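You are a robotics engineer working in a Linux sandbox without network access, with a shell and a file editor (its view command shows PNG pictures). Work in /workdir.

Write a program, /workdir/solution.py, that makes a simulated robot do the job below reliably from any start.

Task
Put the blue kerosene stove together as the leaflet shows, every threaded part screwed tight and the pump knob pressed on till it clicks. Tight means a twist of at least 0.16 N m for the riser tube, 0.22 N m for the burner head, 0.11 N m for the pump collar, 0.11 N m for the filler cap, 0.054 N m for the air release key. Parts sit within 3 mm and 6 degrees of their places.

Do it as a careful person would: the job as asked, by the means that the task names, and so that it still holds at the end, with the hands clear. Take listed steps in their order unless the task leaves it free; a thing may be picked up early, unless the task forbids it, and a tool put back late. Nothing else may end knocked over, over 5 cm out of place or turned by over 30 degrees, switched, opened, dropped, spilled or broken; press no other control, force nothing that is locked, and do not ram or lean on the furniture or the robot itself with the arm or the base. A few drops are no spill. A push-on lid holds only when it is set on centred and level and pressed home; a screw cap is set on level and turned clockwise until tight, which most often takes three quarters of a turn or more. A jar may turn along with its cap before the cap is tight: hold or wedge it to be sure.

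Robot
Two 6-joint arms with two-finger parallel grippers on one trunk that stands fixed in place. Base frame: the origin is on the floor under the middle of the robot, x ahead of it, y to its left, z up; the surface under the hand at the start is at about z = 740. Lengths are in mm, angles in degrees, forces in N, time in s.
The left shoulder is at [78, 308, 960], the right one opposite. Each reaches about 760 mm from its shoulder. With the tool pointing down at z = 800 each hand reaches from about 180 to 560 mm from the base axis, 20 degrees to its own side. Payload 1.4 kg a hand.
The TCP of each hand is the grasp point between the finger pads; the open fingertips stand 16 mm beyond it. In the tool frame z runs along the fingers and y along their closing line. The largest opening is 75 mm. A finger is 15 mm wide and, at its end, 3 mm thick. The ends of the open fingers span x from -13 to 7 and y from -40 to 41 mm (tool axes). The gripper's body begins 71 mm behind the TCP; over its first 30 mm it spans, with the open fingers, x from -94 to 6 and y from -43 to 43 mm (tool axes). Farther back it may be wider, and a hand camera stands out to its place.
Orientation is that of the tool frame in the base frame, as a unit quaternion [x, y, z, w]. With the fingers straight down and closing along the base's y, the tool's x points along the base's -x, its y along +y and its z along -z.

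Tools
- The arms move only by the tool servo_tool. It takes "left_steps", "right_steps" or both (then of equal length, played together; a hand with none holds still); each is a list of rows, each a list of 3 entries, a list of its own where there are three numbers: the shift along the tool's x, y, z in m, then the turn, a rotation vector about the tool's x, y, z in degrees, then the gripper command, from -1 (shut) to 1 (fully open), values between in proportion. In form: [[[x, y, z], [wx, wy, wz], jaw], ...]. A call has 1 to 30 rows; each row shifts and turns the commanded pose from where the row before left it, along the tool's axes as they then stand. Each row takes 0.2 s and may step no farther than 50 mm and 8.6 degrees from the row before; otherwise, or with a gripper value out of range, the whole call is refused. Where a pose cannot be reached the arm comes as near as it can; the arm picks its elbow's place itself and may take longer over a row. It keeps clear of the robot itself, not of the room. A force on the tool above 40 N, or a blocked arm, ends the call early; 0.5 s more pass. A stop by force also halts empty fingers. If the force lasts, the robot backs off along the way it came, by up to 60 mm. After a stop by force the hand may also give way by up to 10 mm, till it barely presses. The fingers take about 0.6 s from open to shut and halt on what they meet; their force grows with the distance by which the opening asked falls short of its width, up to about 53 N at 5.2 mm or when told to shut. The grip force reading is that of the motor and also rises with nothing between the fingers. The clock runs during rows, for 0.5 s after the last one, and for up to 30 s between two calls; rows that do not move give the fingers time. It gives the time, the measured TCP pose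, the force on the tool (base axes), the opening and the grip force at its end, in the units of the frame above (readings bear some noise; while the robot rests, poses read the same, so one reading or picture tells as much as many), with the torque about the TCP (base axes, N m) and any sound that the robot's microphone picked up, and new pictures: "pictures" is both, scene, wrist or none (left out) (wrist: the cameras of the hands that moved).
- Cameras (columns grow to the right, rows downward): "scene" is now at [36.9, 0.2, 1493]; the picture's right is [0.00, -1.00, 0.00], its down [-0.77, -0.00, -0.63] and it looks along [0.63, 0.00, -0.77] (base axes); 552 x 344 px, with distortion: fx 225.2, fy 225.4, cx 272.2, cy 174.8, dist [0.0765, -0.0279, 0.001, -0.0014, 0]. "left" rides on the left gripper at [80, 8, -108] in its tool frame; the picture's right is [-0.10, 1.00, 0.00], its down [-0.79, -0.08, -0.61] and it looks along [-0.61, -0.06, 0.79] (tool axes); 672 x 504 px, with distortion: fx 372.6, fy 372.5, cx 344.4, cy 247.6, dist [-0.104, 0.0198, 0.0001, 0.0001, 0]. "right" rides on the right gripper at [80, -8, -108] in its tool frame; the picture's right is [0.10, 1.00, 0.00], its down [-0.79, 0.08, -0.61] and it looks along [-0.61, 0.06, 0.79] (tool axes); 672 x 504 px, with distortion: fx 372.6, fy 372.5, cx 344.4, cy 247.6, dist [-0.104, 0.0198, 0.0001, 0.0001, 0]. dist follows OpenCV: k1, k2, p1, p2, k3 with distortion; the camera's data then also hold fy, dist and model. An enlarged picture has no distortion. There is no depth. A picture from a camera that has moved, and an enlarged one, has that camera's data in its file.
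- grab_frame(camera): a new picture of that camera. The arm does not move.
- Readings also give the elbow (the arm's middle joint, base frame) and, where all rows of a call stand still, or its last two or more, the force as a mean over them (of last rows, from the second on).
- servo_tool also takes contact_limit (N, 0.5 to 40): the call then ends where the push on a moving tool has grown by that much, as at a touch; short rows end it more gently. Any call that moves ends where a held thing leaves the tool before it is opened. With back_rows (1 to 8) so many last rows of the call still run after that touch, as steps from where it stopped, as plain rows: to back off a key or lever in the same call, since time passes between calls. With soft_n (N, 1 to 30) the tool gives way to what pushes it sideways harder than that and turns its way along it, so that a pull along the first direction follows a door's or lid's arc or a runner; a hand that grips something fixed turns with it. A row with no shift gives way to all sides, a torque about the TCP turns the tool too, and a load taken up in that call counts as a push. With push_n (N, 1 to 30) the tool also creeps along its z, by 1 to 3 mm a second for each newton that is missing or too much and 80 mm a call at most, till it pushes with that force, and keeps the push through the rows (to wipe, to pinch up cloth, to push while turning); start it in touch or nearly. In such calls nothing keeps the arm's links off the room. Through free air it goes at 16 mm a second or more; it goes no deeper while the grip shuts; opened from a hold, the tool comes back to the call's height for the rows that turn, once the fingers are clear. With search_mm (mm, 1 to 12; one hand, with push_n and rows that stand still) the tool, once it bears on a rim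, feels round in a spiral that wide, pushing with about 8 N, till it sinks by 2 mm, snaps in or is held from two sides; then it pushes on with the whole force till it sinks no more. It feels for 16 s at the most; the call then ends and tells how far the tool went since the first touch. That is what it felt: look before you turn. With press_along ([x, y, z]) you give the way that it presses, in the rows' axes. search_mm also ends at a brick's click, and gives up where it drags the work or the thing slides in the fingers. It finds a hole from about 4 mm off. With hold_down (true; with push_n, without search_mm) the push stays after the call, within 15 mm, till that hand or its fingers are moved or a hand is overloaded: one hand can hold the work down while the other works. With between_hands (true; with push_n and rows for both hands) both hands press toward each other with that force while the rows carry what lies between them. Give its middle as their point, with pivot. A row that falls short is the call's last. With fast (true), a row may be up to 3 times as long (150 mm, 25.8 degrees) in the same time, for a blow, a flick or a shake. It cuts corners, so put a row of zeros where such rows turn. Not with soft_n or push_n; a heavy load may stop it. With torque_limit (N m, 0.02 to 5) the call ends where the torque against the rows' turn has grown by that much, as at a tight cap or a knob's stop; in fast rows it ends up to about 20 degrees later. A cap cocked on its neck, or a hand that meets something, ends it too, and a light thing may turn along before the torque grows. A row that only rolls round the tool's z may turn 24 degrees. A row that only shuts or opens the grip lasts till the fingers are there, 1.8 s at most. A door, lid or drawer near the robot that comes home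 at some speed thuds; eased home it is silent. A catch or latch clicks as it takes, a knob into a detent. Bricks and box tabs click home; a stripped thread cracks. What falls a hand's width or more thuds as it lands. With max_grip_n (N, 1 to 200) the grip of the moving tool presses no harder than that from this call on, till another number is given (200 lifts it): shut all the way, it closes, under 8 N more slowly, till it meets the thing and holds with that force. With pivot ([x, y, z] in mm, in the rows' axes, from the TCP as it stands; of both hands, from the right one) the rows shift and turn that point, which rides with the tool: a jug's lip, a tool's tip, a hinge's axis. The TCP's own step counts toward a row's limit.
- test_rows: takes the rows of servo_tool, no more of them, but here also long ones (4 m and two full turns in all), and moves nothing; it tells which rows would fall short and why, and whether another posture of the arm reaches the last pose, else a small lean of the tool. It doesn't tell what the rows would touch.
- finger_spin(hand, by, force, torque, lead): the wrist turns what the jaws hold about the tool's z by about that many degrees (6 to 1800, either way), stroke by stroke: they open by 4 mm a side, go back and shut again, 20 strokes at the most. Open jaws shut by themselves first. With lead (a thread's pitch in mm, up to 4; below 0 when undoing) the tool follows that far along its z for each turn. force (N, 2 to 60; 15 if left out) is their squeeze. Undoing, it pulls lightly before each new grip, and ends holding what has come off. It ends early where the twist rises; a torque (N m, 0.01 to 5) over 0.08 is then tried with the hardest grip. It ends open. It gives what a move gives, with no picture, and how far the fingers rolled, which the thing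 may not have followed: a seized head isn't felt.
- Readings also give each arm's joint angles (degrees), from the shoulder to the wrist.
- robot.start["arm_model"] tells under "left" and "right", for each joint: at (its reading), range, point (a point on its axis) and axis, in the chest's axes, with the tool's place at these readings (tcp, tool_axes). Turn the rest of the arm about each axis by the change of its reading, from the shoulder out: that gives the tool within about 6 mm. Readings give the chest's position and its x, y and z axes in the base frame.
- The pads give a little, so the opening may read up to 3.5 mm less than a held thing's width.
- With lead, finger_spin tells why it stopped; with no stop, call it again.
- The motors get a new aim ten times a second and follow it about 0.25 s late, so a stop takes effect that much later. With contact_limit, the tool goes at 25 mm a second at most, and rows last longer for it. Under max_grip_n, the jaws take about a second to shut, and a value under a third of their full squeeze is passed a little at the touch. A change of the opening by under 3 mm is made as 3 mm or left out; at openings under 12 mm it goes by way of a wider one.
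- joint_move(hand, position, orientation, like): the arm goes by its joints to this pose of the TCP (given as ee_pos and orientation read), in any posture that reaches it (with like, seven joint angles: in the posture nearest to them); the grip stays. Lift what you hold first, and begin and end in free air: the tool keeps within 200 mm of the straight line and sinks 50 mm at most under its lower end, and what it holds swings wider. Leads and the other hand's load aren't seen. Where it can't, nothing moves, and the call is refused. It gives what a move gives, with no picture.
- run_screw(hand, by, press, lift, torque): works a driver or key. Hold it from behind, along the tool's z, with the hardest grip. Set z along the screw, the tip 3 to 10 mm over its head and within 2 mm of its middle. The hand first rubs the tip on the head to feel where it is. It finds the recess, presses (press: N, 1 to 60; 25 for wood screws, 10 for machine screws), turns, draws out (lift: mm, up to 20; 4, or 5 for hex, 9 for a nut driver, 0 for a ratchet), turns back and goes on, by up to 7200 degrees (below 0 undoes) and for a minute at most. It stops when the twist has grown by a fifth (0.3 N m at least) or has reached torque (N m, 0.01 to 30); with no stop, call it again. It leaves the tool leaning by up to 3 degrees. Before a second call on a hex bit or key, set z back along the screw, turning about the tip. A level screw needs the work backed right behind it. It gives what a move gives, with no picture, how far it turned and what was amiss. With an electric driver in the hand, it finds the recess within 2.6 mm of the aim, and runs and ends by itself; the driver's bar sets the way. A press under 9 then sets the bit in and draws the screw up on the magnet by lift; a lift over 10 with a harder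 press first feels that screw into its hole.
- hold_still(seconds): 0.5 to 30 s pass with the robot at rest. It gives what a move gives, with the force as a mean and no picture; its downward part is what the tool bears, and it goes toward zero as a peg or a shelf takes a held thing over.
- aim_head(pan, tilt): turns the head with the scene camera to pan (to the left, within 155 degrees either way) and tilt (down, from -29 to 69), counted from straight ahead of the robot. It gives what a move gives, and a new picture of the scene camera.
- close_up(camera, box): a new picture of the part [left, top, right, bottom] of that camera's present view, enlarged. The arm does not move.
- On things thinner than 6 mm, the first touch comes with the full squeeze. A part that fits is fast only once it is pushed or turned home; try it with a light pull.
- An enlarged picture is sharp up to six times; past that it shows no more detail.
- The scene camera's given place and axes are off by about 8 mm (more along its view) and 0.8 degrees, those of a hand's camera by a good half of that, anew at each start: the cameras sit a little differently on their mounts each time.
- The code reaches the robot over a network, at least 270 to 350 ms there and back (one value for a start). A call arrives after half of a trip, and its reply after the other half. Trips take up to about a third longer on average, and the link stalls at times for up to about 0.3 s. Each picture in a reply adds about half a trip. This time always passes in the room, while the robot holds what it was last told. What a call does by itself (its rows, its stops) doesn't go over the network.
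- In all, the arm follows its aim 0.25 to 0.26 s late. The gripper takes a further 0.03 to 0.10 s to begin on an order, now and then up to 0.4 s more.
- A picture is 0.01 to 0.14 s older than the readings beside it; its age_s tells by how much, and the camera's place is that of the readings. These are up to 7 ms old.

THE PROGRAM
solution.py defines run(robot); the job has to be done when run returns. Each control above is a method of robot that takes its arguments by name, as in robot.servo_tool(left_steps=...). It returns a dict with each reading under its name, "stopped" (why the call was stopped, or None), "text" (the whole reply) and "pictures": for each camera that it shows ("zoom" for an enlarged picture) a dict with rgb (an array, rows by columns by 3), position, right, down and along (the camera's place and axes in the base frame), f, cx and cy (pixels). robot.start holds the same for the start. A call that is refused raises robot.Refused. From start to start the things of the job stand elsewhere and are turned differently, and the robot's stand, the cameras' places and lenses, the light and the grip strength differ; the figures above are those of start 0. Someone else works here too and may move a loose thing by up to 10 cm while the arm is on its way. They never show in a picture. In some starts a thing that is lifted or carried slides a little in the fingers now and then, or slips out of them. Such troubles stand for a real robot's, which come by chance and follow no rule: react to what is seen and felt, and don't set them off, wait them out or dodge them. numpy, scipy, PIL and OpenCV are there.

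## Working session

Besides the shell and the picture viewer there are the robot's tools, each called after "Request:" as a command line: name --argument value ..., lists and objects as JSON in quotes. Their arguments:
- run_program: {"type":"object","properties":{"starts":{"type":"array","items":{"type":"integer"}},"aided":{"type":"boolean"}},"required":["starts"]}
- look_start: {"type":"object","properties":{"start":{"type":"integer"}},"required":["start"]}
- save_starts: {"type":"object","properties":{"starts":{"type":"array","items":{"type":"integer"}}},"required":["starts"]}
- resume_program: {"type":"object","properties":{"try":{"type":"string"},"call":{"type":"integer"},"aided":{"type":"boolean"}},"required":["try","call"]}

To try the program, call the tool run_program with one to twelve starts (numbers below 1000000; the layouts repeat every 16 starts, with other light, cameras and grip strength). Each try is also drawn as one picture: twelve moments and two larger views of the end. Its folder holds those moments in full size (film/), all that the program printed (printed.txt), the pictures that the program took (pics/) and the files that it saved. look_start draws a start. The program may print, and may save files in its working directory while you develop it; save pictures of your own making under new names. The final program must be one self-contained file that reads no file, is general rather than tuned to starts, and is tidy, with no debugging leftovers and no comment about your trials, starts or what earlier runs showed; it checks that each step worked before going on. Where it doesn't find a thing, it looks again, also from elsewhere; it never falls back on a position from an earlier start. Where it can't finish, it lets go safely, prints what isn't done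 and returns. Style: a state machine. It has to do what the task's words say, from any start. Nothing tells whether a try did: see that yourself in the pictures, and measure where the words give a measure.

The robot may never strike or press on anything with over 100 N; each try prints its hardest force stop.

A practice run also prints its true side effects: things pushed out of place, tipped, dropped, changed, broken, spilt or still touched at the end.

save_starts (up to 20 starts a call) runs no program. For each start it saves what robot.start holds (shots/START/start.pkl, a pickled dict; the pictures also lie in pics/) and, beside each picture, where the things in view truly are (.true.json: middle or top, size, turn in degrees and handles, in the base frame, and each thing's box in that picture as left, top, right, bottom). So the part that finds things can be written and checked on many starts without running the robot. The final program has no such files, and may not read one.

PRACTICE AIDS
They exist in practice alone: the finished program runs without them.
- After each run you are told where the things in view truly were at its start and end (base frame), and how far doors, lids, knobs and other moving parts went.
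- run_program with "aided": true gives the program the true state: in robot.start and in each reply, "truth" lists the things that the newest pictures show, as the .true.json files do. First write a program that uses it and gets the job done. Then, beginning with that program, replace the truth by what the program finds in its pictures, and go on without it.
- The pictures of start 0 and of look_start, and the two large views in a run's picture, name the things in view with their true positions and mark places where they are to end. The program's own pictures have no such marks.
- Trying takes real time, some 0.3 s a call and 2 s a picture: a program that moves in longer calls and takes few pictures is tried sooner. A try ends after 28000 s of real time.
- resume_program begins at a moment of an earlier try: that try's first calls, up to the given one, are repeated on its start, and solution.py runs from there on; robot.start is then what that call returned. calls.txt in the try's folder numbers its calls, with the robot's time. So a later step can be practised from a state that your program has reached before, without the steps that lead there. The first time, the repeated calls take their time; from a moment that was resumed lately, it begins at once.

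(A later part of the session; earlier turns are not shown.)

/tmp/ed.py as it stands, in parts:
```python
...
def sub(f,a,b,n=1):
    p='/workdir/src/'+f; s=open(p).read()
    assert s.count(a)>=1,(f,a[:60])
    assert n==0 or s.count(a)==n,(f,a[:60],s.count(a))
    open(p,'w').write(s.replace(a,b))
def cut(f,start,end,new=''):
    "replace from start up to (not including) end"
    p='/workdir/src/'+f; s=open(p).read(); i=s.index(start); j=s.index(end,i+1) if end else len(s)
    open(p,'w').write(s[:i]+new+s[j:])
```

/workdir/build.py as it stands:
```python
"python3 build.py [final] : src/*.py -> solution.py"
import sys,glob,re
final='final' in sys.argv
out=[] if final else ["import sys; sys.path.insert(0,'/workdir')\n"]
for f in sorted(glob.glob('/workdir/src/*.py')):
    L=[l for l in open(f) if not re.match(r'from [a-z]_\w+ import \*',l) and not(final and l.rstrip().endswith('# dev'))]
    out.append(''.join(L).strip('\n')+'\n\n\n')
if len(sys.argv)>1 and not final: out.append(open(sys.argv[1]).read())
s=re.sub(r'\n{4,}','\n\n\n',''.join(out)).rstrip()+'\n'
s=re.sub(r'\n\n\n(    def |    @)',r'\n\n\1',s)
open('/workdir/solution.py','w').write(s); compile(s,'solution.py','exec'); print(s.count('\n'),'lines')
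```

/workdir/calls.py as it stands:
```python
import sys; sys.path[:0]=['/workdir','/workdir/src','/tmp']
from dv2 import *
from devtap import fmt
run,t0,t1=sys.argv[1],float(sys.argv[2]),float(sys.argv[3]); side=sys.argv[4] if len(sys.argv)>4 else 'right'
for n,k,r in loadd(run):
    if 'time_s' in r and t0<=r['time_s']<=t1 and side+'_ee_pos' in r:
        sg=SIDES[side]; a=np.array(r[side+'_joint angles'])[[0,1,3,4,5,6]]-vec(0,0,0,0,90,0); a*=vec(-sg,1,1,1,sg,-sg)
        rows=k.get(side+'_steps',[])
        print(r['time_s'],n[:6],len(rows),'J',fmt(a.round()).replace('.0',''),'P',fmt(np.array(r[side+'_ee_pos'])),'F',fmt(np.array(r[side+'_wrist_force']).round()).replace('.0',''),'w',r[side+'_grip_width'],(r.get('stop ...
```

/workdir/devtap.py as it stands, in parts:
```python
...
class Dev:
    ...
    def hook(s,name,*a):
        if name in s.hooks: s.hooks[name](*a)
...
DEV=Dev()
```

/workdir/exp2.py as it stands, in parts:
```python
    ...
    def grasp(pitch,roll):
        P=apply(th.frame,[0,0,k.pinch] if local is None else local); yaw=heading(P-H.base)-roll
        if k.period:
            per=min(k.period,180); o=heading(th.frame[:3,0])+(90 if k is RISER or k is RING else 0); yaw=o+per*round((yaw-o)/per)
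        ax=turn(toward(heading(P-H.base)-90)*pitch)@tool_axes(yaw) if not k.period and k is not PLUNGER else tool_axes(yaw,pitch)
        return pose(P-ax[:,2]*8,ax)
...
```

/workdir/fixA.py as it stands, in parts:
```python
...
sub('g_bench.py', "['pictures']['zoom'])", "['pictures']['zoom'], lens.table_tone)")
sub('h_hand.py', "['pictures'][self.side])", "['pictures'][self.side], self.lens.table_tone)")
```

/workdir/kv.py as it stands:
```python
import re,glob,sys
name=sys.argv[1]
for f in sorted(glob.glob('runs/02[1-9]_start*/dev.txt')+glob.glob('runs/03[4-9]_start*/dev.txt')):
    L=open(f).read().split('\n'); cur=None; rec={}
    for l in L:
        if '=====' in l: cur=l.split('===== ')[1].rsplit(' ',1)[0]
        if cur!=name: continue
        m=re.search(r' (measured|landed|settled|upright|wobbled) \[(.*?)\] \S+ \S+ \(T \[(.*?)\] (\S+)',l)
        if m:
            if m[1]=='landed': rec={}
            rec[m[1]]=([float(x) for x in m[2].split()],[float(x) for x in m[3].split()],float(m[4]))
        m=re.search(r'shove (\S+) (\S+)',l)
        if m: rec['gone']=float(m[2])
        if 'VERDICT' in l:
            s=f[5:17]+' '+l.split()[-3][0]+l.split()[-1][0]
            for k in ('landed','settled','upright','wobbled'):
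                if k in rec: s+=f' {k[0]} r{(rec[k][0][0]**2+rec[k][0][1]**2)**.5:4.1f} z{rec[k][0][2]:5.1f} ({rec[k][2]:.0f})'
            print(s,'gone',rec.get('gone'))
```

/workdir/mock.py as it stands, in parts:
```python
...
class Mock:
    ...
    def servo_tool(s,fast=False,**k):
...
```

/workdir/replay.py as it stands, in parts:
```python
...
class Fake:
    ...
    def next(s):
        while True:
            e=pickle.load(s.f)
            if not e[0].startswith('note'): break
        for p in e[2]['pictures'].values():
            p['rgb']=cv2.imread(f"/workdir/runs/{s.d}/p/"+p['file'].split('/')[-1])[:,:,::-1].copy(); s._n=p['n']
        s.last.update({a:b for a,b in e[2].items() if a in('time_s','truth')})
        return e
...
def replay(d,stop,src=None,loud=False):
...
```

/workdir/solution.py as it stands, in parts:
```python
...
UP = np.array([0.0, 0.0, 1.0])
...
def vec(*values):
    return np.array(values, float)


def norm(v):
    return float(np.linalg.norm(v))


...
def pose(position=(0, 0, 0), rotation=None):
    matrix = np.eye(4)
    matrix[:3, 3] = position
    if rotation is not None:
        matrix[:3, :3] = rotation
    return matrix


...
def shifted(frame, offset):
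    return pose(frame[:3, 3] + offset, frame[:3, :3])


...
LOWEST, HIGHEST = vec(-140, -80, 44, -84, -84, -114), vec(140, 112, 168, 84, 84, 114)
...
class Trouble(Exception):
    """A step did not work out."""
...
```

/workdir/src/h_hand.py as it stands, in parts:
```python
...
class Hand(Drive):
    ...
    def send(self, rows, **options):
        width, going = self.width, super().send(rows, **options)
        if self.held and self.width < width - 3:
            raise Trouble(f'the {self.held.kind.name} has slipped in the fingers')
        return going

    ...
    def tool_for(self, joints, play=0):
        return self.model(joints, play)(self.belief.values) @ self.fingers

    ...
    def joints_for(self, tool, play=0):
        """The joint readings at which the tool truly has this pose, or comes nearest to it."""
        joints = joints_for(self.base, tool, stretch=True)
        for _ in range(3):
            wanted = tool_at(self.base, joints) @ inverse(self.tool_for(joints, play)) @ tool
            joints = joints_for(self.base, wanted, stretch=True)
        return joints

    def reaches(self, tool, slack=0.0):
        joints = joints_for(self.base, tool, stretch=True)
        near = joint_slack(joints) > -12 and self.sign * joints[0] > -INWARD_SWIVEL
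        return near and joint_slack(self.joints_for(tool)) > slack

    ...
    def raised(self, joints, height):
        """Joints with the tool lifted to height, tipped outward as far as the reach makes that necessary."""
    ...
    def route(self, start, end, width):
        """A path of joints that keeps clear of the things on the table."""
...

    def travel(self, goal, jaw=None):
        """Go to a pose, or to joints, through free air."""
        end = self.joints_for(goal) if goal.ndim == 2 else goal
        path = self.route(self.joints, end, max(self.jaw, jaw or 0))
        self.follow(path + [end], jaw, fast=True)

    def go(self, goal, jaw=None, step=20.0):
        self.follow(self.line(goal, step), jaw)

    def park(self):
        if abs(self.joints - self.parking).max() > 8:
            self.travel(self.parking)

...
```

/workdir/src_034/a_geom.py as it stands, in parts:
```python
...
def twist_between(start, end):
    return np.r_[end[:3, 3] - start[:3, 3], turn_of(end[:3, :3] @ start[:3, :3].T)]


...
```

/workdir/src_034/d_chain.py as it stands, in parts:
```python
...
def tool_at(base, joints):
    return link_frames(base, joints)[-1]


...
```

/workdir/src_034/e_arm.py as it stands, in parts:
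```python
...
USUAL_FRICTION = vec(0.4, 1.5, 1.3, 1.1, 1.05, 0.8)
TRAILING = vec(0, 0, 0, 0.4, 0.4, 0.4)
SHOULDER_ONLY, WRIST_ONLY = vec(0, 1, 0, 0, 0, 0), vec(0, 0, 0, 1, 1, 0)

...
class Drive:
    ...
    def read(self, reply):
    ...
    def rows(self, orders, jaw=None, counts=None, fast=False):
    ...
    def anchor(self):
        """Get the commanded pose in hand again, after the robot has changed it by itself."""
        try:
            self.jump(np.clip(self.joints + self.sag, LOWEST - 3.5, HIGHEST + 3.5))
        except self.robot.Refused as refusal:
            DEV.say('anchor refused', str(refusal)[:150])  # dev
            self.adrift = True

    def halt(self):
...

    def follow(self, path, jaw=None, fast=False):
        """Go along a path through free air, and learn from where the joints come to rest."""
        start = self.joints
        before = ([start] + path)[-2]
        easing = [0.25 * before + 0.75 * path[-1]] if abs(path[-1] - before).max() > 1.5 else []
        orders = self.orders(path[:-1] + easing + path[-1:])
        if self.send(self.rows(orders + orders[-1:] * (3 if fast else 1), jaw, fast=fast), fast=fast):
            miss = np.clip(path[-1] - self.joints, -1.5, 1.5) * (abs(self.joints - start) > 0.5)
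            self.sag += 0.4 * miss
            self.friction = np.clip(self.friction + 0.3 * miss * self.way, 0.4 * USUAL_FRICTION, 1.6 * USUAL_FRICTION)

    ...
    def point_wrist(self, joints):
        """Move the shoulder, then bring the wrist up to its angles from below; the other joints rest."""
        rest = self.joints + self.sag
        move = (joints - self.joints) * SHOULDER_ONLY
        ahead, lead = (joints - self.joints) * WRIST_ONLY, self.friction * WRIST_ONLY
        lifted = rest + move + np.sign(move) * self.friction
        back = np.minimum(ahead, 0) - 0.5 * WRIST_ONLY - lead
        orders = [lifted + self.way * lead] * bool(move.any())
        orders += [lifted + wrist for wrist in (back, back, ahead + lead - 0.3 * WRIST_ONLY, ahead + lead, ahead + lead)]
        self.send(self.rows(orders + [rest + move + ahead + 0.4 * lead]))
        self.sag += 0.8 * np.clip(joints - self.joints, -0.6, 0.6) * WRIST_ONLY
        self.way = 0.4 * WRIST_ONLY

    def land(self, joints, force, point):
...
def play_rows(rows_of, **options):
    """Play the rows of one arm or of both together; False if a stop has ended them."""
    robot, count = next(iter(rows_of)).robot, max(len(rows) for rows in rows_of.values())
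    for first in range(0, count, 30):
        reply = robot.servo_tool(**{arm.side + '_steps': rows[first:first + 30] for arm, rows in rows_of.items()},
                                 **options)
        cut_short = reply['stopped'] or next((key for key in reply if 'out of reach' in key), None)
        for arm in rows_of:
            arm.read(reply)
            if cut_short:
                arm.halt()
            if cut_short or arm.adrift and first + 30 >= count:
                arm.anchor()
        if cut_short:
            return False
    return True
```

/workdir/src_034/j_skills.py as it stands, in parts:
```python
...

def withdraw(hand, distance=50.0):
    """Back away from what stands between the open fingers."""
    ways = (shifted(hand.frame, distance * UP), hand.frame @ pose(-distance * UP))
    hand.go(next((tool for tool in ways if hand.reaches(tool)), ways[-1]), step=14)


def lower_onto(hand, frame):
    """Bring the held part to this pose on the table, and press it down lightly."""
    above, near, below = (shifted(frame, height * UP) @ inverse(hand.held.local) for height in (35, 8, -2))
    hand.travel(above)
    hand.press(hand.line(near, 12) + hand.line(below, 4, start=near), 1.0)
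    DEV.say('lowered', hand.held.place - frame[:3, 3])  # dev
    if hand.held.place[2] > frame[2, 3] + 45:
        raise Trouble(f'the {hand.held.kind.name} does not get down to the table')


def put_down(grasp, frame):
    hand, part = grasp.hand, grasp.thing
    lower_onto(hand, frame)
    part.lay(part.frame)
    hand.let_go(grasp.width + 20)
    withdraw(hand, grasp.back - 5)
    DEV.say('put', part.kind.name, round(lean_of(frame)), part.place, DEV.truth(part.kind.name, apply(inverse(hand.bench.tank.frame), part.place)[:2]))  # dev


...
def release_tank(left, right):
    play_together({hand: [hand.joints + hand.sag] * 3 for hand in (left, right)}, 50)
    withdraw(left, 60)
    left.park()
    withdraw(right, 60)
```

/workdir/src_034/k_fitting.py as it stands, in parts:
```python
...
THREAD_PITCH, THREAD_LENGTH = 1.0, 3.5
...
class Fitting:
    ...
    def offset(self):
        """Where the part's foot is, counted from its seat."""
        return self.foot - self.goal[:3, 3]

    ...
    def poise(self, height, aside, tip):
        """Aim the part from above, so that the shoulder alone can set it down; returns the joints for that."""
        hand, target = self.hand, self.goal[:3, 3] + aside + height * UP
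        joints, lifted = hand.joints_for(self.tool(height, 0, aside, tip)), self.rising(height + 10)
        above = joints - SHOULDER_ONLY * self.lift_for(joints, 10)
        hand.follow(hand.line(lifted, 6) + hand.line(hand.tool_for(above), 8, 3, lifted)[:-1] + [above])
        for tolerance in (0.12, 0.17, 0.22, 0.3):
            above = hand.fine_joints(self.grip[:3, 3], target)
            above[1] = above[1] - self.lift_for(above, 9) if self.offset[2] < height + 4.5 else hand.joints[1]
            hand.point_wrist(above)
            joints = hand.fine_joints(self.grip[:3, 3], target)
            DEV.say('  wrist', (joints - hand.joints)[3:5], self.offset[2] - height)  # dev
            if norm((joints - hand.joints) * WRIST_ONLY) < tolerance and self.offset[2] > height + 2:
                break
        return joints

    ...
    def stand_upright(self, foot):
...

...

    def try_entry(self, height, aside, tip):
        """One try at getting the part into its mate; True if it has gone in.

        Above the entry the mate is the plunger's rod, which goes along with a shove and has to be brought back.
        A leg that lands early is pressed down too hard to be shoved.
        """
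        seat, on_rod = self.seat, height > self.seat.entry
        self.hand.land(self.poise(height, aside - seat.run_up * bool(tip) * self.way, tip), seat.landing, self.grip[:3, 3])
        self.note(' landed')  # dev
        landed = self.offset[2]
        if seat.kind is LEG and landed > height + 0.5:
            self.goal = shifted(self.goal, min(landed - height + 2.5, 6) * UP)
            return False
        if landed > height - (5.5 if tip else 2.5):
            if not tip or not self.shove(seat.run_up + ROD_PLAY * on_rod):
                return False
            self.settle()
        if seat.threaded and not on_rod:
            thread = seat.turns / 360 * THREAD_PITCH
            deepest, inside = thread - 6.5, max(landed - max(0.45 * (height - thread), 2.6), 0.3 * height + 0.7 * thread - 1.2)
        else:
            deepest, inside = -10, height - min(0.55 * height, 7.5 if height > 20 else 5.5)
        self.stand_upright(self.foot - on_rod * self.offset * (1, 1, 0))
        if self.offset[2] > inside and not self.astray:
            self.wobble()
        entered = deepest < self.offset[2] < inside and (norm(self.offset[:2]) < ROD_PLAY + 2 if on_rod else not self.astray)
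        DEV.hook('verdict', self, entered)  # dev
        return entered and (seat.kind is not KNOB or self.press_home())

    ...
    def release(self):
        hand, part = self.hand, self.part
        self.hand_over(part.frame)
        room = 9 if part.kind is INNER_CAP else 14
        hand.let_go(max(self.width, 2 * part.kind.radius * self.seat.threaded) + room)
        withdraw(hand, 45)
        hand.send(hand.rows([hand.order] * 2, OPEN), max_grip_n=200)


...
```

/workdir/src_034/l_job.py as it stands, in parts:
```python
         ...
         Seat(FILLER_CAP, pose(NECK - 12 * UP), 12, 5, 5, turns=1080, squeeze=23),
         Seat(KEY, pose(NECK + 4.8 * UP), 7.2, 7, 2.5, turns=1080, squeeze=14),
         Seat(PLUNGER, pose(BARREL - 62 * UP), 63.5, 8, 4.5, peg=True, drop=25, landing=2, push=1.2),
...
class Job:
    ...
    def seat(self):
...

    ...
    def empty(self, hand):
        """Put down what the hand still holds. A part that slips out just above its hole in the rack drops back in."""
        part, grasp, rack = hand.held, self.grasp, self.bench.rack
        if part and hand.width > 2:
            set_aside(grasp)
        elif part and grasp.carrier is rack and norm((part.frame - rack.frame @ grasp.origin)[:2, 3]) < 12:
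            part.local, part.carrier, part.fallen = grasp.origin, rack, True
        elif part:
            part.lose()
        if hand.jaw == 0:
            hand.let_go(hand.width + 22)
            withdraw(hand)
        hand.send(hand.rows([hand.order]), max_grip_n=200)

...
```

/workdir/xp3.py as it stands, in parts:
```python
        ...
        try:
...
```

```bash
cd /workdir; for a in "029_start543 700 716" "029_start545 950 966" "029_start547 657 672" "034_start559 931 946"; do set -- $a; echo == $1; awk -v a=$2 -v b=$3 '{t=$1+0; if(t>=a&&t<=b) print}' runs/$1/dev.txt | cut -c1-140; python3 calls.py $a right; done
```

```text
== 029_start543
700s c321 p59  settled [-3.1 -.71 -.87] 3.4 39.2 (T [2.1 -.38] 113.0 145.0 -2.0 4)
702s c322 p59  upright [-3.6 .38 -1.6] .57 39.2 (T [1.2 .68] 114.0 143.0 -2.0 1)
702s c322 p59  VERDICT outer burner cap True truly True
703s c323 p59  lower 0 1.5 [-.43 -1.1 -.45] .89 39.2 (T [1.2 .68] 114.0 143.0 -2.0 1)
703s c323 p59 STATE release
708s c326 p59 REPLY servo_tool {'right hand out of reach, approached as far as the arm can': "row 1 (row 1: the arm can't take that pose fro
709s c327 p59 STATE check
709s c329 p61 sight tank 5 [-.82 .15 .97 -.40 .23 -.11] .95 690
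709s c329 p61 SITS outer burner cap 2 [.65 -.60 .52 .89 1.1 3.1] .99 158 (T [.12 -.24] 112.0 140.0 -2.0 0)
709s c329 p61 STATE tick_off
709s c329 p61 STATE fetch
709s c329 p61 ===== leg 136MB
700.0 servo_ 7 J [53 47 62 66 4 5] P [316.4 61.3 877.5] F [-3 -3 6] w 39.2   step 76 17
701.8 servo_ 5 J [53 51 55 72 3 6] P [315.7 63.7 875.9] F [-0 -2 8] w 39.2   step 19 6
703.0 servo_ 2 J [53 52 53 73 3 6] P [315.5 62.6 876.8] F [-7 -10 0] w 39.2   step 23 3
704.6 servo_ 3 J [53 52 53 73 4 6] P [313.8 64.9 878.9] F [0 0 0] w 55.2   step 15 2
706.6 servo_ 6 J [53 54 42 82 4 6] P [318.3 69.5 911.6] F [-8 -7 -2] w 55.2   step 38 5
708.2 servo_ 2 J [53 54 41 82 4 6] P [319.5 71.3 912.6] F [3 5 1] w 75.0   step 0 0
709.3 joint_ 0 J [53 54 42 82 4 6] P [318.3 70.6 912.8] F [-3 -5 -2] w 75.0   step 0 0
715.9 servo_ 20 J [-42 -5 105 68 1 -2] P [251.0 -467.0 991.7] F [5 -3 3] w 75.0   step 664 89
== 029_start545
951s c440 p59  upright [-3.3 .49 -1.8] .09 39.5 (T [.24 .56] 112.0 140.0 35.0 0)
951s c440 p59  VERDICT outer burner cap True truly True
952s c441 p59  lower 0 1.5 [1.3 -.33 -.40] .40 39.5 (T [-.76 .62] 112.0 140.0 35.0 0)
952s c441 p59 STATE release
958s c444 p59 REPLY servo_tool {'right hand out of reach, approached as far as the arm can': "row 1 (row 1: the arm can't take that pose fro
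959s c445 p59 STATE check
959s c447 p61 sight tank 5 [-2.8 -1.1 .07 -.74 .51 -.14] .94 674
959s c447 p61 SITS outer burner cap 2 [.68 .34 .89 1.2 1.3 1.5] .99 170 (T [-.71 1.6] 112.0 140.0 35.0 0)
959s c447 p61 STATE tick_off
959s c447 p61 STATE fetch
959s c447 p61 ===== leg 144MB
951.3 servo_ 5 J [52 52 52 73 1 5] P [328.5 59.9 880.8] F [1 -1 9] w 39.5   step 24 5
952.5 servo_ 2 J [52 52 50 74 1 5] P [330.1 59.6 882.0] F [-6 -8 -0] w 39.5   step 28 2
954.1 servo_ 3 J [52 52 50 74 1 5] P [330.0 59.8 883.0] F [-4 -6 -2] w 55.4   step 14 2
956.1 servo_ 6 J [52 56 42 82 1 5] P [328.4 56.9 893.6] F [-9 -11 -4] w 55.4   step 43 10
958.2 servo_ 2 J [52 56 41 82 1 5] P [329.3 58.6 894.1] F [-0 -1 -0] w 74.9   step 0 0
959.2 joint_ 0 J [52 56 41 82 1 5] P [330.1 58.8 895.8] F [-5 -6 -2] w 74.9   step 0 0
== 029_start547
658s c278 p50  upright [-3.2 1.7 -2.0] .80 40.1 (T [.24 .56] 112.0 142.0 13.0 2)
658s c278 p50  VERDICT outer burner cap True truly True
659s c279 p50  lower 0 1.5 [-.07 -.81 -.48] .90 40.1 (T [-.71 1.6] 112.0 142.0 13.0 3)
659s c279 p50 STATE release
665s c282 p50 REPLY servo_tool {'right hand out of reach, approached as far as the arm can': "row 1 (row 1: the arm can't take that pose fro
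666s c283 p50 STATE check
666s c285 p52 sight tank 5 [-.34 1.8 1.1 -.40 -.00 -.29] .87 757
666s c285 p52 SITS outer burner cap 2 [-.22 .54 .79 2.5 3.6 -2.2] .97 224 (T [.24 .56] 112.0 140.0 13.0 0)
666s c285 p52 STATE tick_off
666s c285 p52 STATE fetch
666s c285 p52 ===== leg 145MB
666s c285 p52 tight route -2
657.7 servo_ 5 J [53 53 51 74 -0 7] P [325.2 60.6 876.5] F [3 2 10] w 40.1   step 21 8
659.0 servo_ 2 J [53 55 48 77 -0 7] P [325.4 60.1 877.8] F [-7 -11 -2] w 40.1   step 28 3
660.6 servo_ 3 J [53 55 47 77 -0 7] P [325.9 60.6 879.2] F [0 -0 0] w 55.1   step 14 3
662.6 servo_ 6 J [53 61 40 84 -0 7] P [322.2 52.5 864.7] F [-9 -11 -3] w 55.1   step 52 11
664.8 servo_ 2 J [53 61 40 84 -0 7] P [322.4 54.1 865.5] F [-0 1 1] w 75.0   step 0 0
665.9 joint_ 0 J [53 61 40 84 -0 7] P [321.4 54.9 865.2] F [6 8 2] w 75.0   step 0 0
== 034_start559
932s c422 p74  upright [-3.4 .90 -2.2] .52 39.6 (T [1.2 .51] 112.0 141.0 24.0 1)
932s c422 p74  VERDICT outer burner cap True truly True
933s c423 p74  lower 0 1.5 [.48 .52 -.98] .29 39.4 (T [-.71 1.6] 112.0 141.0 23.0 1)
933s c423 p74 STATE release
939s c426 p74 REPLY servo_tool {'right hand out of reach, approached as far as the arm can': "row 1 (row 1: the arm can't take that pose fro
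940s c427 p74 STATE check
940s c429 p76 sight tank 5 [-.51 2.4 1.2 -.15 .05 -.05] .91 700
940s c429 p76 SITS outer burner cap 2 [-.32 .43 1.1 1.7 2.5 -.10] .99 176 (T [-.76 .62] 112.0 140.0 23.0 0)
940s c429 p76 STATE tick_off
940s c429 p76 STATE fetch
940s c429 p76 ===== leg 115MB
931.9 servo_ 5 J [52 51 54 71 2 5] P [328.4 59.7 879.0] F [2 1 10] w 39.6   step 19 6
933.3 servo_ 2 J [52 52 52 73 2 5] P [328.9 60.5 880.1] F [-6 -10 -1] w 39.4   step 26 2
935.0 servo_ 3 J [52 52 52 73 2 5] P [329.9 61.8 882.3] F [2 0 -2] w 55.4   step 14 2
937.1 servo_ 6 J [52 54 41 82 2 5] P [331.4 61.0 909.5] F [-6 -7 -1] w 55.4   step 43 7
938.8 servo_ 2 J [52 54 42 82 2 5] P [330.2 58.9 905.2] F [-3 -4 -2] w 74.5   step 0 0
939.8 joint_ 0 J [52 54 42 82 2 5] P [330.1 59.9 905.7] F [-0 0 -2] w 74.5   step 0 0
```

```bash
cd /workdir; sed -n 1018,1034p runs/034_start550/dev.txt | cut -c1-200; sed -n 1056,1070p runs/034_start550/dev.txt | cut -c1-200; cat > t550.py <<'EOF'
from replay import *
np.set_printoptions(precision=1,suppress=True,linewidth=200)
job,m=replay('034_start550',906)
for h in job.hands: print('joints',h.joints,'order',h.order,'sag',h.sag,'fric',h.friction,h.adrift, m.twist_between(h.aim,m.tool_at(h.base,h.order)))
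EOF
timeout 500 python3 t550.py | tail
```

```text
1290s c901 p76   wrist [117.1 35.0] 502.8
1294s c902 p76 REPLY servo_tool {'left hand out of reach, approached as far as the arm can': 'row 16 (row 16: the arm would meet the other arm; short by 16.0 mm and 7.0 degrees)', 'the right forearm l
1295s c903 p76 REPLY joint_move {'the right forearm leant on something, up to 4 N': ''}
1295s c903 p76   wrist [540.6 36.2] 500.9
1301s c905 p76   land .34 113.1
1301s c905 p76  landed [-587.1 81.6 558.4] 89.3 36.5 (T [-269.1 23.8] 9.0 164.0 -75.0 1)
1301s c905 p76 try 6
1301s c906 p76 SETBACK Refused('row 1 steps farther than a row can; nothing moved')
1301s c906 p76 STATE recover
1301s c906 p76 STATE insert
1301s c906 p76 tip 10 0 [-.97 .23 .00] [-60.9 20.8 90.6 61.3 10.6 -5.4] (0 0)
1301s c906 p76 tight route -80
1301s c907 p76 SETBACK Refused('row 1 steps farther than a row can; nothing moved')
1301s c907 p76 STATE recover
1301s c907 p76 STATE insert
1301s c907 p76 tip 10 0 [-.97 .23 .00] [-60.9 20.8 90.6 61.3 10.6 -5.4] (0 0)
1301s c907 p76 tight route -80
1301s c912 p76 tight route -94
1311s c915 p76 SKIP leg
1311s c915 p76 STATE fetch
1311s c915 p76 ===== filler cap 145MB
1311s c915 p76 tight route -97
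1311s c916 p76 SETBACK Refused('row 1 steps farther than a row can; nothing moved')
1311s c916 p76 STATE recover
1311s c916 p76 Traceback (most recent call last):
  File "solution.py", line 2949, in run
    try: job.run()
         ~~~~~~~^^
  File "solution.py", line 2565, in run
    state = state()
  File "solution.py", line 2863, in recover
    self.empty(hand)
Setback: the outer burner cap does not go in
Setback: the leg does not go in
Setback: the leg does not go in
Setback: refused
joints [-15.4 -83.2  79.1  -5.9 -86.1  58.1] order [-58.7  21.7  87.6  31.2 -23.3  -4.1] sag [ -0.7   0.   -0.5 -34.3 -34.4  -1.6] fric [0.3 1.6 0.7 0.8 0.8 0.3] False [0. 0. 0. 0. 0. 0.]
joints [51.3 57.6 40.2 86.3  1.5  4.9] order [51.3 57.3 40.5 86.2  2.1  5.1] sag [ 0.1 -0.3 -0.6 -0.1  0.6  0.2] fric [0.5 1.5 1.6 1.4 0.5 0.6] False [0. 0. 0. 0. 0. 0.]
```

```bash
cd /workdir; cat > fixB.py <<'EOF'
from ed import *
sub('e_arm.py', '''        self.send(self.rows(orders + [rest + move + ahead + 0.4 * lead]))
        self.sag += 0.8 * np.clip(joints - self.joints, -0.6, 0.6) * WRIST_ONLY
        self.way = 0.4 * WRIST_ONLY
''', '''        if self.send(self.rows(orders + [rest + move + ahead + 0.4 * lead])):
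            self.learn_sag(0.8 * np.clip(joints - self.joints, -0.6, 0.6) * WRIST_ONLY)
            self.way = 0.4 * WRIST_ONLY
''')
sub('e_arm.py', "            self.sag += 0.4 * miss\n", "            self.learn_sag(0.4 * miss)\n")
sub('e_arm.py', '''    def follow(self, path,''', '''    def learn_sag(self, change):
        self.sag = np.clip(self.sag + change, -MOST_SAG, MOST_SAG)

    def follow(self, path,''')
sub('e_arm.py', "TRAILING = vec(0, 0, 0, 0.4, 0.4, 0.4)\n", "TRAILING, MOST_SAG = vec(0, 0, 0, 0.4, 0.4, 0.4), 3.5\n")
sub('e_arm.py', '''        reply = robot.servo_tool(**{arm.side + '_steps': rows[first:first + 30] for arm, rows in rows_of.items()},
                                 **options)
''', '''        steps = {arm.side + '_steps': rows[first:first + 30] for arm, rows in rows_of.items()}
        try:
            reply = robot.servo_tool(**steps, **options)
        except robot.Refused:
            for arm in rows_of:
                arm.halt()
                arm.anchor()
            raise
''')
cut('h_hand.py', '    def travel(', '    def go(', '''    def travel(self, goal, jaw=None):
        """Go to a pose, or to joints, through free air; an arm that is held up backs away and tries again."""
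        end = self.joints_for(goal) if goal.ndim == 2 else goal
        for _ in range(2):
            self.follow(self.route(self.joints, end, max(self.jaw, jaw or 0)) + [end], jaw, fast=True)
            DEV.hook('arrived', self, end)  # dev
            if abs(self.joints - np.clip(end, LOWEST, HIGHEST)).max() < 10:
                return
            self.withdraw(30)
        raise Trouble(f'the {self.side} arm is held up on its way')

''')
sub('h_hand.py', '''    def park(self):''', '''    def withdraw(self, distance=50.0):
        """Back away from what stands between the fingers: straight up, along the fingers, or up and tipped outward."""
        ways = (shifted(self.frame, distance * UP), self.frame @ pose(-distance * UP))
        tipped = self.tool_for(self.raised(self.joints, tool_at(self.base, self.joints)[2, 3] + distance))
        self.go(next((tool for tool in ways if self.reaches(tool)), tipped), step=14)

    def park(self):''')
cut('j_skills.py', 'def withdraw(', 'def lower_onto(')
sub('j_skills.py', "withdraw(hand, grasp.back - 5)", "hand.withdraw(grasp.back - 5)")
sub('j_skills.py', "withdraw(left, 60)", "left.withdraw(60)")
sub('j_skills.py', "withdraw(right, 60)", "right.withdraw(60)")
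sub('k_fitting.py', "withdraw(hand, 45)", "hand.withdraw(45)")
sub('l_job.py', "withdraw(hand)", "hand.withdraw()")
sub('k_fitting.py', '''8, 3, lifted)[:-1] + [above])
''', '''8, 3, lifted)[:-1] + [above])
        if norm(self.offset[:2]) > 35:
            raise Trouble(f'the {self.name} does not get over its seat')
''')
EOF
python3 fixB.py; python3 build.py xp3.py; grep -n "withdraw" src/*.py
cat > t_arr.py <<'EOF'
import sys
from replay import *
import devtap
np.set_printoptions(precision=1,suppress=True,linewidth=200)
for d in sys.argv[1:]:
    E=[];S=[]
    def arrived(h,end):
        LO,HI=np.array([-140,-80,44,-84,-84,-114]),np.array([140,112,168,84,84,114])
        E.append((abs(h.joints-np.clip(end,LO,HI)).max(),h.robot.calls)); S.append(abs(h.sag))
    devtap.DEV.hooks['arrived']=arrived
    try: job,m=replay(d,3000,src='/workdir/solution.py')
    except EOFError: job=None
    print(d,len(E),[(round(a,1),b) for a,b in sorted(E)[-4:]],np.max(S,0),E[-1][1],flush=True)
EOF
(OMP_NUM_THREADS=1 timeout 560 python3 t_arr.py 034_start559 034_start553 > a0.txt 2>&1 &); OMP_NUM_THREADS=1 timeout 560 python3 t_arr.py 034_start542 034_start556 2>&1 | tail -20; cat a0.txt
```

```text
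2982 lines
src/h_hand.py:147:            self.withdraw(30)
src/h_hand.py:153:    def withdraw(self, distance=50.0):
src/j_skills.py:94:    hand.withdraw(grasp.back - 5)
src/j_skills.py:185:    left.withdraw(60)
src/j_skills.py:187:    right.withdraw(60)
src/k_fitting.py:388:        hand.withdraw(45)
src/l_job.py:355:            hand.withdraw()
Setback: the riser tube has slipped in the fingers
Setback: the inner burner cap is not where it was
Setback: the outer burner cap has slipped in the fingers
Setback: the fingers have missed the pot ring
034_start542 85 [(np.float64(2.8), 557), (np.float64(3.0), 253), (np.float64(3.0), 126), (np.float64(3.1), 259)] [1.8 3.1 3.5 2.2 2.  0.9] 842
Setback: the fingers have lost the air release key
034_start556 74 [(np.float64(1.4), 46), (np.float64(1.6), 476), (np.float64(1.9), 147), (np.float64(2.0), 501)] [0.4 1.4 1.3 1.4 0.7 0.6] 747
Setback: the burner head does not go in
034_start559 94 [(np.float64(1.7), 696), (np.float64(1.9), 562), (np.float64(1.9), 132), (np.float64(2.0), 134)] [0.4 1.6 1.7 1.3 1.  0.5] 768
034_start553 68 [(np.float64(1.9), 417), (np.float64(2.8), 99), (np.float64(3.0), 551), (np.float64(3.0), 224)] [0.7 3.1 3.5 2.9 0.9 0.7] 620
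```

```bash
cd /workdir; sed -i 's/0.4, 0.4, 0.4), 3.5$/0.4, 0.4, 0.4), 6.0/' src/e_arm.py; grep -n MOST_SAG src/e_arm.py; python3 kv.py 'air release key' | tail -70; cat kv2.py
```

```text
6:TRAILING, MOST_SAG = vec(0, 0, 0, 0.4, 0.4, 0.4), 6.0
105:        self.sag = np.clip(self.sag + change, -MOST_SAG, MOST_SAG)
024_start496 TF l r 2.7 z  6.8 (130) s r 5.1 z  6.2 (129) u r 5.6 z  4.8 (130) gone 7.7
024_start497 TT l r 3.9 z  4.6 (129) s r 1.7 z  1.3 (127) u r 0.3 z  0.8 (127) gone 6.5
024_start499 TT l r 4.1 z  4.6 (129) s r 0.5 z  2.5 (127) u r 1.0 z  1.1 (127) gone 5.7
024_start500 TT l r 3.0 z  6.7 (131) s r 2.4 z  2.1 (127) u r 1.2 z  1.4 (127) gone 5.9
024_start503 TT l r 3.5 z  5.8 (129) s r 1.3 z  4.0 (127) u r 0.6 z  1.8 (127) gone 5.8
024_start504 TT l r 3.3 z  4.2 (129) s r 1.1 z  2.0 (127) u r 0.9 z  0.3 (127) gone 6.2
024_start505 TT l r 3.5 z  5.6 (129) s r 0.3 z  3.8 (127) u r 0.3 z  2.3 (127) gone 5.5
024_start506 TT l r 4.0 z  4.5 (129) s r 0.5 z  1.6 (127) u r 0.8 z  0.9 (127) gone 5.2
024_start507 TT l r 3.5 z  5.0 (129) s r 1.8 z  1.9 (127) u r 1.1 z  1.4 (127) gone 6.2
025_start508 TT l r 3.9 z  4.4 (129) s r 1.9 z  2.3 (127) u r 1.7 z  1.0 (127) gone 7.1
025_start509 TT l r 3.6 z  5.4 (130) s r 2.1 z  2.0 (127) u r 2.4 z -0.6 (127) gone 6.6
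025_start510 TT l r 3.7 z  3.8 (128) s r 0.8 z  2.3 (127) u r 0.3 z  0.5 (127) gone 5.4
025_start511 TT l r 3.9 z  3.3 (129) s r 1.8 z  1.4 (127) u r 1.1 z -0.1 (127) gone 6.7
025_start512 TT l r 3.3 z  7.4 (131) s r 1.0 z  3.7 (127) u r 1.3 z  2.8 (127) gone 5.1
025_start513 TT l r 3.7 z  4.0 (129) s r 1.5 z  2.2 (127) u r 1.2 z  0.3 (127) gone 6.2
025_start514 TT l r 2.8 z  6.5 (130) s r 2.7 z  2.0 (127) u r 1.4 z  1.6 (127) gone 6.0
025_start515 TT l r 4.8 z  4.9 (129) s r 0.9 z  2.7 (127) u r 1.2 z  1.1 (127) gone 7.4
025_start516 TT l r 4.2 z  5.3 (129) s r 2.2 z  2.7 (127) u r 1.4 z  1.9 (127) gone 6.8
025_start517 TT l r 3.2 z  5.3 (129) s r 1.8 z  3.5 (127) u r 1.1 z  2.0 (127) gone 6.2
025_start518 TT l r 2.8 z  7.0 (128) s r 0.3 z  4.3 (127) u r 1.8 z  4.2 (127) gone 3.5
025_start519 TT l r 4.4 z  4.6 (129) s r 0.1 z  2.3 (127) u r 0.4 z  0.8 (127) gone 6.1
027_start520 FF l r 5.3 z  3.7 (129) s r 2.9 z  3.6 (129) u r 2.2 z  3.2 (130) w r 2.6 z  3.3 (130) gone 3.2
027_start520 TT l r 4.9 z  3.8 (129) s r 2.0 z  1.8 (127) u r 1.9 z  0.3 (127) gone 7.4
027_start527 TT l r 4.7 z  3.8 (129) s r 1.6 z  0.7 (127) u r 0.2 z  0.2 (127) gone 7.1
027_start529 TT l r 3.5 z  5.7 (130) s r 1.8 z  1.5 (127) u r 1.2 z  1.3 (127) gone 6.3
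027_start531 TT l r 4.1 z  3.8 (129) s r 0.6 z  1.9 (127) u r 1.6 z  0.8 (127) gone 5.4
027_start532 TT l r 3.1 z  5.6 (129) s r 1.4 z  3.5 (127) u r 0.9 z  2.3 (127) gone 5.0
027_start533 TT l r 1.5 z  5.1 (129) s r 3.5 z  2.2 (127) u r 1.5 z  1.5 (127) gone 4.2
027_start534 TT l r 3.8 z  4.9 (129) s r 1.4 z  1.4 (127) u r 0.3 z  1.2 (127) gone 6.1
027_start535 TT l r 4.5 z  3.7 (129) s r 1.2 z  1.8 (127) u r 0.7 z -0.4 (127) gone 7.3
028_start532 TT l r 3.9 z  4.8 (129) s r 1.5 z  1.5 (127) u r 1.0 z  1.5 (127) gone 5.6
028_start533 FF l r 4.1 z  4.9 (129) s r 2.5 z  4.1 (129) u r 2.5 z  3.6 (130) w r 2.6 z  3.6 (130) gone 2.0
028_start533 FF l r 4.0 z  4.6 (129) s r 2.0 z  4.4 (129) u r 2.7 z  3.9 (130) w r 2.9 z  3.9 (130) gone 2.8
028_start533 TT l r 3.4 z  4.5 (128) s r 1.6 z  3.0 (127) u r 0.9 z  0.7 (127) gone 6.1
028_start536 TT l r 3.9 z  4.9 (129) s r 0.3 z  3.1 (127) u r 1.0 z  1.7 (127) gone 3.1
028_start537 TT l r 3.2 z  6.0 (129) s r 0.3 z  3.7 (127) u r 1.1 z  2.3 (127) gone 4.4
028_start538 TT l r 4.1 z  5.2 (130) s r 1.6 z  1.2 (127) u r 0.9 z  0.2 (127) gone 6.0
028_start540 TT l r 3.4 z  4.7 (129) s r 1.2 z  2.7 (127) u r 1.9 z  1.3 (127) gone 3.6
029_start527 TT l r 3.5 z  3.8 (129) s r 2.2 z  0.8 (127) u r 1.0 z  0.3 (127) gone 6.3
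029_start533 TT l r 3.3 z  6.1 (129) s r 2.5 z  3.8 (127) u r 1.4 z  2.6 (127) gone 6.0
029_start539 TT l r 3.3 z  5.2 (129) s r 1.8 z  2.5 (127) u r 0.7 z  2.3 (127) gone 4.8
029_start541 FF l r 3.8 z  4.0 (129) s r 2.3 z  3.7 (128) u r 2.5 z  3.2 (130) w r 2.9 z  3.2 (130) gone 2.2
029_start541 FF l r 4.8 z  4.6 (129) s r 3.1 z  3.8 (129) u r 4.0 z  3.4 (130) w r 4.2 z  3.5 (130) gone 3.0
029_start541 FF l r 5.0 z  4.0 (129) s r 3.8 z  3.8 (129) u r 4.0 z  3.2 (130) w r 4.0 z  3.4 (130) gone 2.2
029_start541 TT l r 3.5 z  5.5 (130) s r 1.6 z  2.6 (127) u r 1.2 z  0.6 (127) gone 6.1
029_start542 TF l r 3.4 z  8.6 (130) s r 0.6 z  7.6 (129) u r 2.0 z  5.8 (130) gone 3.3
029_start543 TT l r 4.8 z  4.6 (130) s r 0.7 z  2.0 (127) u r 0.5 z  0.6 (127) gone 6.5
029_start544 FF l r 3.9 z  5.0 (129) s r 3.0 z  4.9 (129) u r 2.2 z  4.7 (130) w r 1.5 z  4.8 (130) gone 2.2
029_start544 FF l r 4.0 z  4.8 (129) s r 3.1 z  4.9 (129) u r 2.9 z  4.8 (130) w r 3.8 z  4.8 (130) gone 1.9
029_start544 FF l r 4.2 z  5.0 (129) s r 2.5 z  4.7 (129) u r 2.5 z  4.5 (130) w r 2.4 z  4.5 (130) gone 2.1
029_start544 TT l r 4.2 z  5.1 (129) s r 2.2 z  1.6 (127) u r 1.8 z  1.4 (127) gone 7.1
029_start545 TT l r 4.0 z  3.9 (129) s r 1.1 z  1.9 (127) u r 0.9 z  0.2 (127) gone 6.5
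029_start546 TT l r 4.1 z  4.5 (129) s r 1.6 z  2.2 (127) u r 1.2 z  0.9 (127) gone 6.7
029_start547 TT l r 4.0 z  6.2 (130) s r 0.8 z  1.8 (127) u r 0.2 z  1.6 (127) gone 5.4
029_start548 TT l r 2.8 z  6.0 (129) s r 0.7 z  4.1 (127) u r 0.6 z  2.5 (127) gone 4.5
029_start549 TT l r 3.2 z  4.7 (129) s r 1.6 z  3.0 (127) u r 1.6 z  1.2 (127) gone 5.8
034_start542 TT l r 3.6 z  5.8 (129) s r 1.0 z  3.3 (127) u r 1.8 z  1.4 (127) gone 5.7
034_start551 TT l r 3.7 z  6.8 (130) s r 0.6 z  3.6 (127) u r 0.4 z  1.0 (127) gone 4.8
034_start553 TT l r 4.0 z  5.2 (129) s r 0.6 z  3.2 (127) u r 0.8 z  1.6 (127) gone 5.1
034_start554 TT l r 4.1 z  4.6 (129) s r 1.8 z  0.9 (127) u r 1.6 z  0.3 (127) gone 5.6
034_start555 TT l r 3.8 z  4.7 (129) s r 1.1 z  3.1 (127) u r 1.3 z  1.6 (127) gone 6.3
034_start556 FF l r 4.0 z  5.2 (129) s r 2.6 z  4.8 (129) u r 2.5 z  4.6 (130) w r 2.6 z  4.6 (130) gone 2.4
034_start556 FF l r 3.7 z  5.2 (129) s r 2.4 z  5.0 (129) u r 2.0 z  4.7 (130) w r 2.1 z  4.7 (130) gone 2.3
034_start556 TT l r 3.3 z  5.2 (129) s r 1.5 z  2.9 (127) u r 1.3 z  1.7 (127) gone 5.8
034_start557 TT l r 3.6 z  4.8 (129) s r 2.4 z  1.7 (127) u r 0.9 z  1.4 (127) gone 6.4
034_start559 TT l r 4.9 z  4.0 (129) s r 2.0 z  0.6 (127) u r 0.9 z  0.7 (127) gone 7.5
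034_start560 TT l r 3.0 z  5.5 (129) s r 1.1 z  3.2 (127) u r 1.0 z  2.1 (127) gone 5.0
034_start561 TF l r 4.8 z  3.9 (129) s r 4.0 z  3.4 (129) u r 4.1 z  2.7 (130) gone 1.5
import re,glob,sys,numpy as np
P={'air release key':((164.3,-30.2),7.2,3,2.5),'riser tube':((0,0),9,4,2.5),'burner head':((0,0),9,4.04,3.2),'filler cap':((164.3,-30.2),12,3,5),'pump collar':((164.3,30.2),11,3,3)}
for name,(c,h,th,ru) in P.items():
  rows=[]
  for f in sorted(glob.glob('runs/02[4-9]_start*/dev.txt')+glob.glob('runs/03[4-9]_start*/dev.txt')):
    L=open(f).read().split('\n'); cur=None; rec={}; tr=0
    for l in L:
        if '=====' in l: cur=l.split('===== ')[1].rsplit(' ',1)[0]
        if cur!=name: continue
        m=re.search(r' tip \S+ \S+ \[(.*?)\]',l)
        if m: low=np.array([float(x) for x in m[1].split()])[:2]
        m=re.search(r' try (\d)',l)
        if m: tr=int(m[1])
        m=re.search(r' (landed|settled|upright|wobbled) \[(.*?)\] \S+ \S+ \(T \[(.*?)\] (\S+)',l)
        if m:
            if m[1]=='landed': rec={}
            rec[m[1]]=([float(x) for x in m[2].split()],np.array([float(x) for x in m[3].split()]),float(m[4]))
        if 'VERDICT' in l and 'landed' in rec and rec['landed'][0][2]<h+8:
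            a=np.radians(-88); R=np.array([[np.cos(a),-np.sin(a)],[np.sin(a),np.cos(a)]])
            o=R@(rec['landed'][1]-c); way=-low
            last=rec.get('wobbled',rec['upright'])
            thr=0.3*h+0.7*th-1.2; drop=max(0.45*(h-th),2.6)
            rel=last[0][2]<rec['landed'][0][2]-drop
            rows.append((f[5:17],tr,l.split()[-3][0]+l.split()[-1][0],o@way,way[0]*o[1]-way[1]*o[0],rec['landed'][0][2],last[0][2],rel,rec['landed'][0][2]<thr))
  print(name)
  for r in rows:
    if r[2]=='TT' and not r[7] or r[2]=='TF': print('   ',r[:3],np.round(r[3:7],1),r[7:])
  for v in ('TT','FF'):
    A=np.array([r[3:5] for r in rows if r[2]==v and r[1] in (0,3)])
    if len(A): print(v,len(A),'along',np.sort(A[:,0]).round(1)[np.linspace(0,len(A)-1,min(len(A),12)).astype(int)],'across',np.sort(A[:,1]).round(1)[np.linspace(0,len(A)-1,min(len(A),12)).astype(int)])
```

```bash
cd /workdir; cat > fixC.py <<'EOF'
from ed import *
cut('k_fitting.py', "        if seat.threaded and not on_rod:\n            thread", "        self.stand_upright(self.foot - on_rod", "        deepest, inside = self.inside_heights(height, landed)\n")
sub('k_fitting.py', '''    def try_entry(self,''', '''    def inside_heights(self, height, landed):
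        """The heights between which a part counts as in its mate, having met it at height and come to rest at landed.

        A threaded part sinks so little that the drop since the landing has to tell.
        """
        if not self.seat.threaded or height > self.seat.entry:
            return -10, height - min(0.55 * height, 7.5 if height > 20 else 5.5)
        thread = self.seat.turns / 360 * THREAD_PITCH
        surely_in, dropped = 0.3 * height + 0.7 * thread - 1.2, landed - max(0.45 * (height - thread), 2.6)
        return thread - 6.5, surely_in if landed < surely_in else min(dropped, (height + thread) / 2 + 0.6)

    def try_entry(self,''')
sub('l_job.py', "7.2, 7, 2.5, turns=1080, squeeze=14", "7.2, 7, 2.1, turns=1080, squeeze=14")
EOF
python3 fixC.py; sed -n '/def try_entry/,/def enter/p' src/k_fitting.py
cat > kv3.py <<'EOF'
exec(open('kv2.py').read().split("  print(name)")[0]+'''
  new=lambda r: r[6]<(0.3*h+0.7*th-1.2 if r[8] else min(r[5]-max(0.45*(h-th),2.6),(h+th)/2+0.6))
  print(name,len(rows),'bound',(h+th)/2+.6,'max true last',sorted(round(r[6],1) for r in rows if r[2][1]=='T')[-4:],'min false last',sorted(round(r[6],1) for r in rows if r[2][1]=='F')[:4])
  for r in rows:
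    if new(r)!=(r[2][1]=='T'): print('   ',r[:3],np.round(r[3:7],1),new(r))
''')
EOF
python3 kv3.py
```

```text
    def try_entry(self, height, aside, tip):
        """One try at getting the part into its mate; True if it has gone in.

        Above the entry the mate is the plunger's rod, which goes along with a shove and has to be brought back.
        A leg that lands early is pressed down too hard to be shoved.
        """
        seat, on_rod = self.seat, height > self.seat.entry
        self.hand.land(self.poise(height, aside - seat.run_up * bool(tip) * self.way, tip), seat.landing, self.grip[:3, 3])
        self.note(' landed')  # dev
        landed = self.offset[2]
        if seat.kind is LEG and landed > height + 0.5:
            self.goal = shifted(self.goal, min(landed - height + 2.5, 6) * UP)
            return False
        if landed > height - (5.5 if tip else 2.5):
            if not tip or not self.shove(seat.run_up + ROD_PLAY * on_rod):
                return False
            self.settle()
        deepest, inside = self.inside_heights(height, landed)
        self.stand_upright(self.foot - on_rod * self.offset * (1, 1, 0))
        if self.offset[2] > inside and not self.astray:
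            self.wobble()
        entered = deepest < self.offset[2] < inside and (norm(self.offset[:2]) < ROD_PLAY + 2 if on_rod else not self.astray)
        DEV.hook('verdict', self, entered)  # dev
        return entered and (seat.kind is not KNOB or self.press_home())

    def enter(self, height, tip):
air release key 68 bound 5.699999999999999 max true last [2.5, 2.6, 2.8, 4.2] min false last [2.7, 3.2, 3.3, 3.4]
riser tube 61 bound 7.1 max true last [6.1, 6.1, 6.2, 6.2] min false last []
burner head 72 bound 7.119999999999999 max true last [5.0, 5.0, 5.0, 5.1] min false last [-5.9, -5.7, -5.1, -4.8]
    ('024_start500', 3, 'FF') [-15.2  -0.7  -1.2  -5.1] True
    ('024_start500', 4, 'FF') [-15.7   1.5  -0.1  -4.8] True
    ('024_start500', 6, 'TF') [-12.4  -1.    1.2   0.8] True
    ('027_start529', 3, 'FF') [-15.5   0.2   2.1  -3.9] True
    ('027_start529', 4, 'FF') [-16.5   3.2   0.4  -3.5] True
    ('027_start529', 5, 'FF') [-16.3  -0.5   0.8  -4.2] True
    ('027_start529', 6, 'FF') [-14.1  -0.1   0.4  -4.2] True
    ('027_start533', 3, 'FF') [-11.2   2.3   0.8   0.5] True
    ('027_start533', 4, 'FF') [-13.6   4.3  -2.1  -5.9] True
    ('027_start533', 5, 'FF') [-14.2  -0.6  -1.4  -5.7] True
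    ('027_start533', 6, 'FF') [-10.7   1.4   1.1   0.4] True
filler cap 68 bound 8.1 max true last [1.7, 1.9, 1.9, 2.2] min false last [-2.9, -1.0, 0.8, 8.3]
    ('027_start533', 3, 'FF') [-18.6   4.8   4.1  -1. ] True
    ('027_start533', 4, 'FF') [-17.6   9.2   5.   -2.9] True
    ('027_start533', 5, 'FF') [-14.9   4.4   9.1   0.8] True
pump collar 60 bound 7.6 max true last [2.7, 2.8, 3.6, 3.7] min false last [0.9, 1.1, 1.3, 8.5]
    ('029_start527', 0, 'TF') [-4.5  0.1  9.5  1.3] True
    ('034_start553', 0, 'TF') [-8.6  0.6 10.3  1.1] True
    ('034_start561', 0, 'TF') [-7.3  2.3  9.2  0.9] True
```

```bash
cd /workdir; python3 build.py xp3.py; (OMP_NUM_THREADS=1 sh -c 'python3 fuzz.py 1007 1007; python3 fuzz.py 1009 1009' > fz0.txt 2>&1 &); OMP_NUM_THREADS=1 timeout 570 sh -c 'python3 fuzz.py 1016 1016; python3 fuzz.py 1018 1018' > fz1.txt 2>&1; cat fz0.txt fz1.txt
```

```text
2989 lines
1007 BAD 1145 s cpu 92 [('slip', 203, 'filler cap', 154), ('moved', 306, 'filler cap', [391.0, -483.0]), ('slip', 573, 'inner burner cap', 0), ('slip', 1098, 'pump plunger', 93)] {'the filler cap has slipped in the fingers': 1, 'the inner burner cap has slipped in the fingers': 1, 'the pump plunger has slipped in the fingers': 1, 'the fingers have missed the pump plunger': 1, 'the pump plunger is out of reach': 7} Not done: pump plunger, pump collar, pump knob 
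1016 BAD 1241 s cpu 82 [('slip', 1038, 'air release key', 63), ('slip', 1198, 'pump plunger', 93)] {'the air release key does not go in': 1, 'the fingers stand at 0.0 mm instead of 4.2': 1, 'the pump plunger has slipped in the fingers': 1, 'the pump plunger is out of reach': 8} Not done: pump plunger, pump collar, pump knob 
1018 BAD 712 s cpu 63 [('slip', 142, 'filler cap', 101)] {'the filler cap has slipped in the fingers': 1, 'the filler cap is out of reach': 9} Not done: filler cap, air release key, pump plunger, pump co 
```

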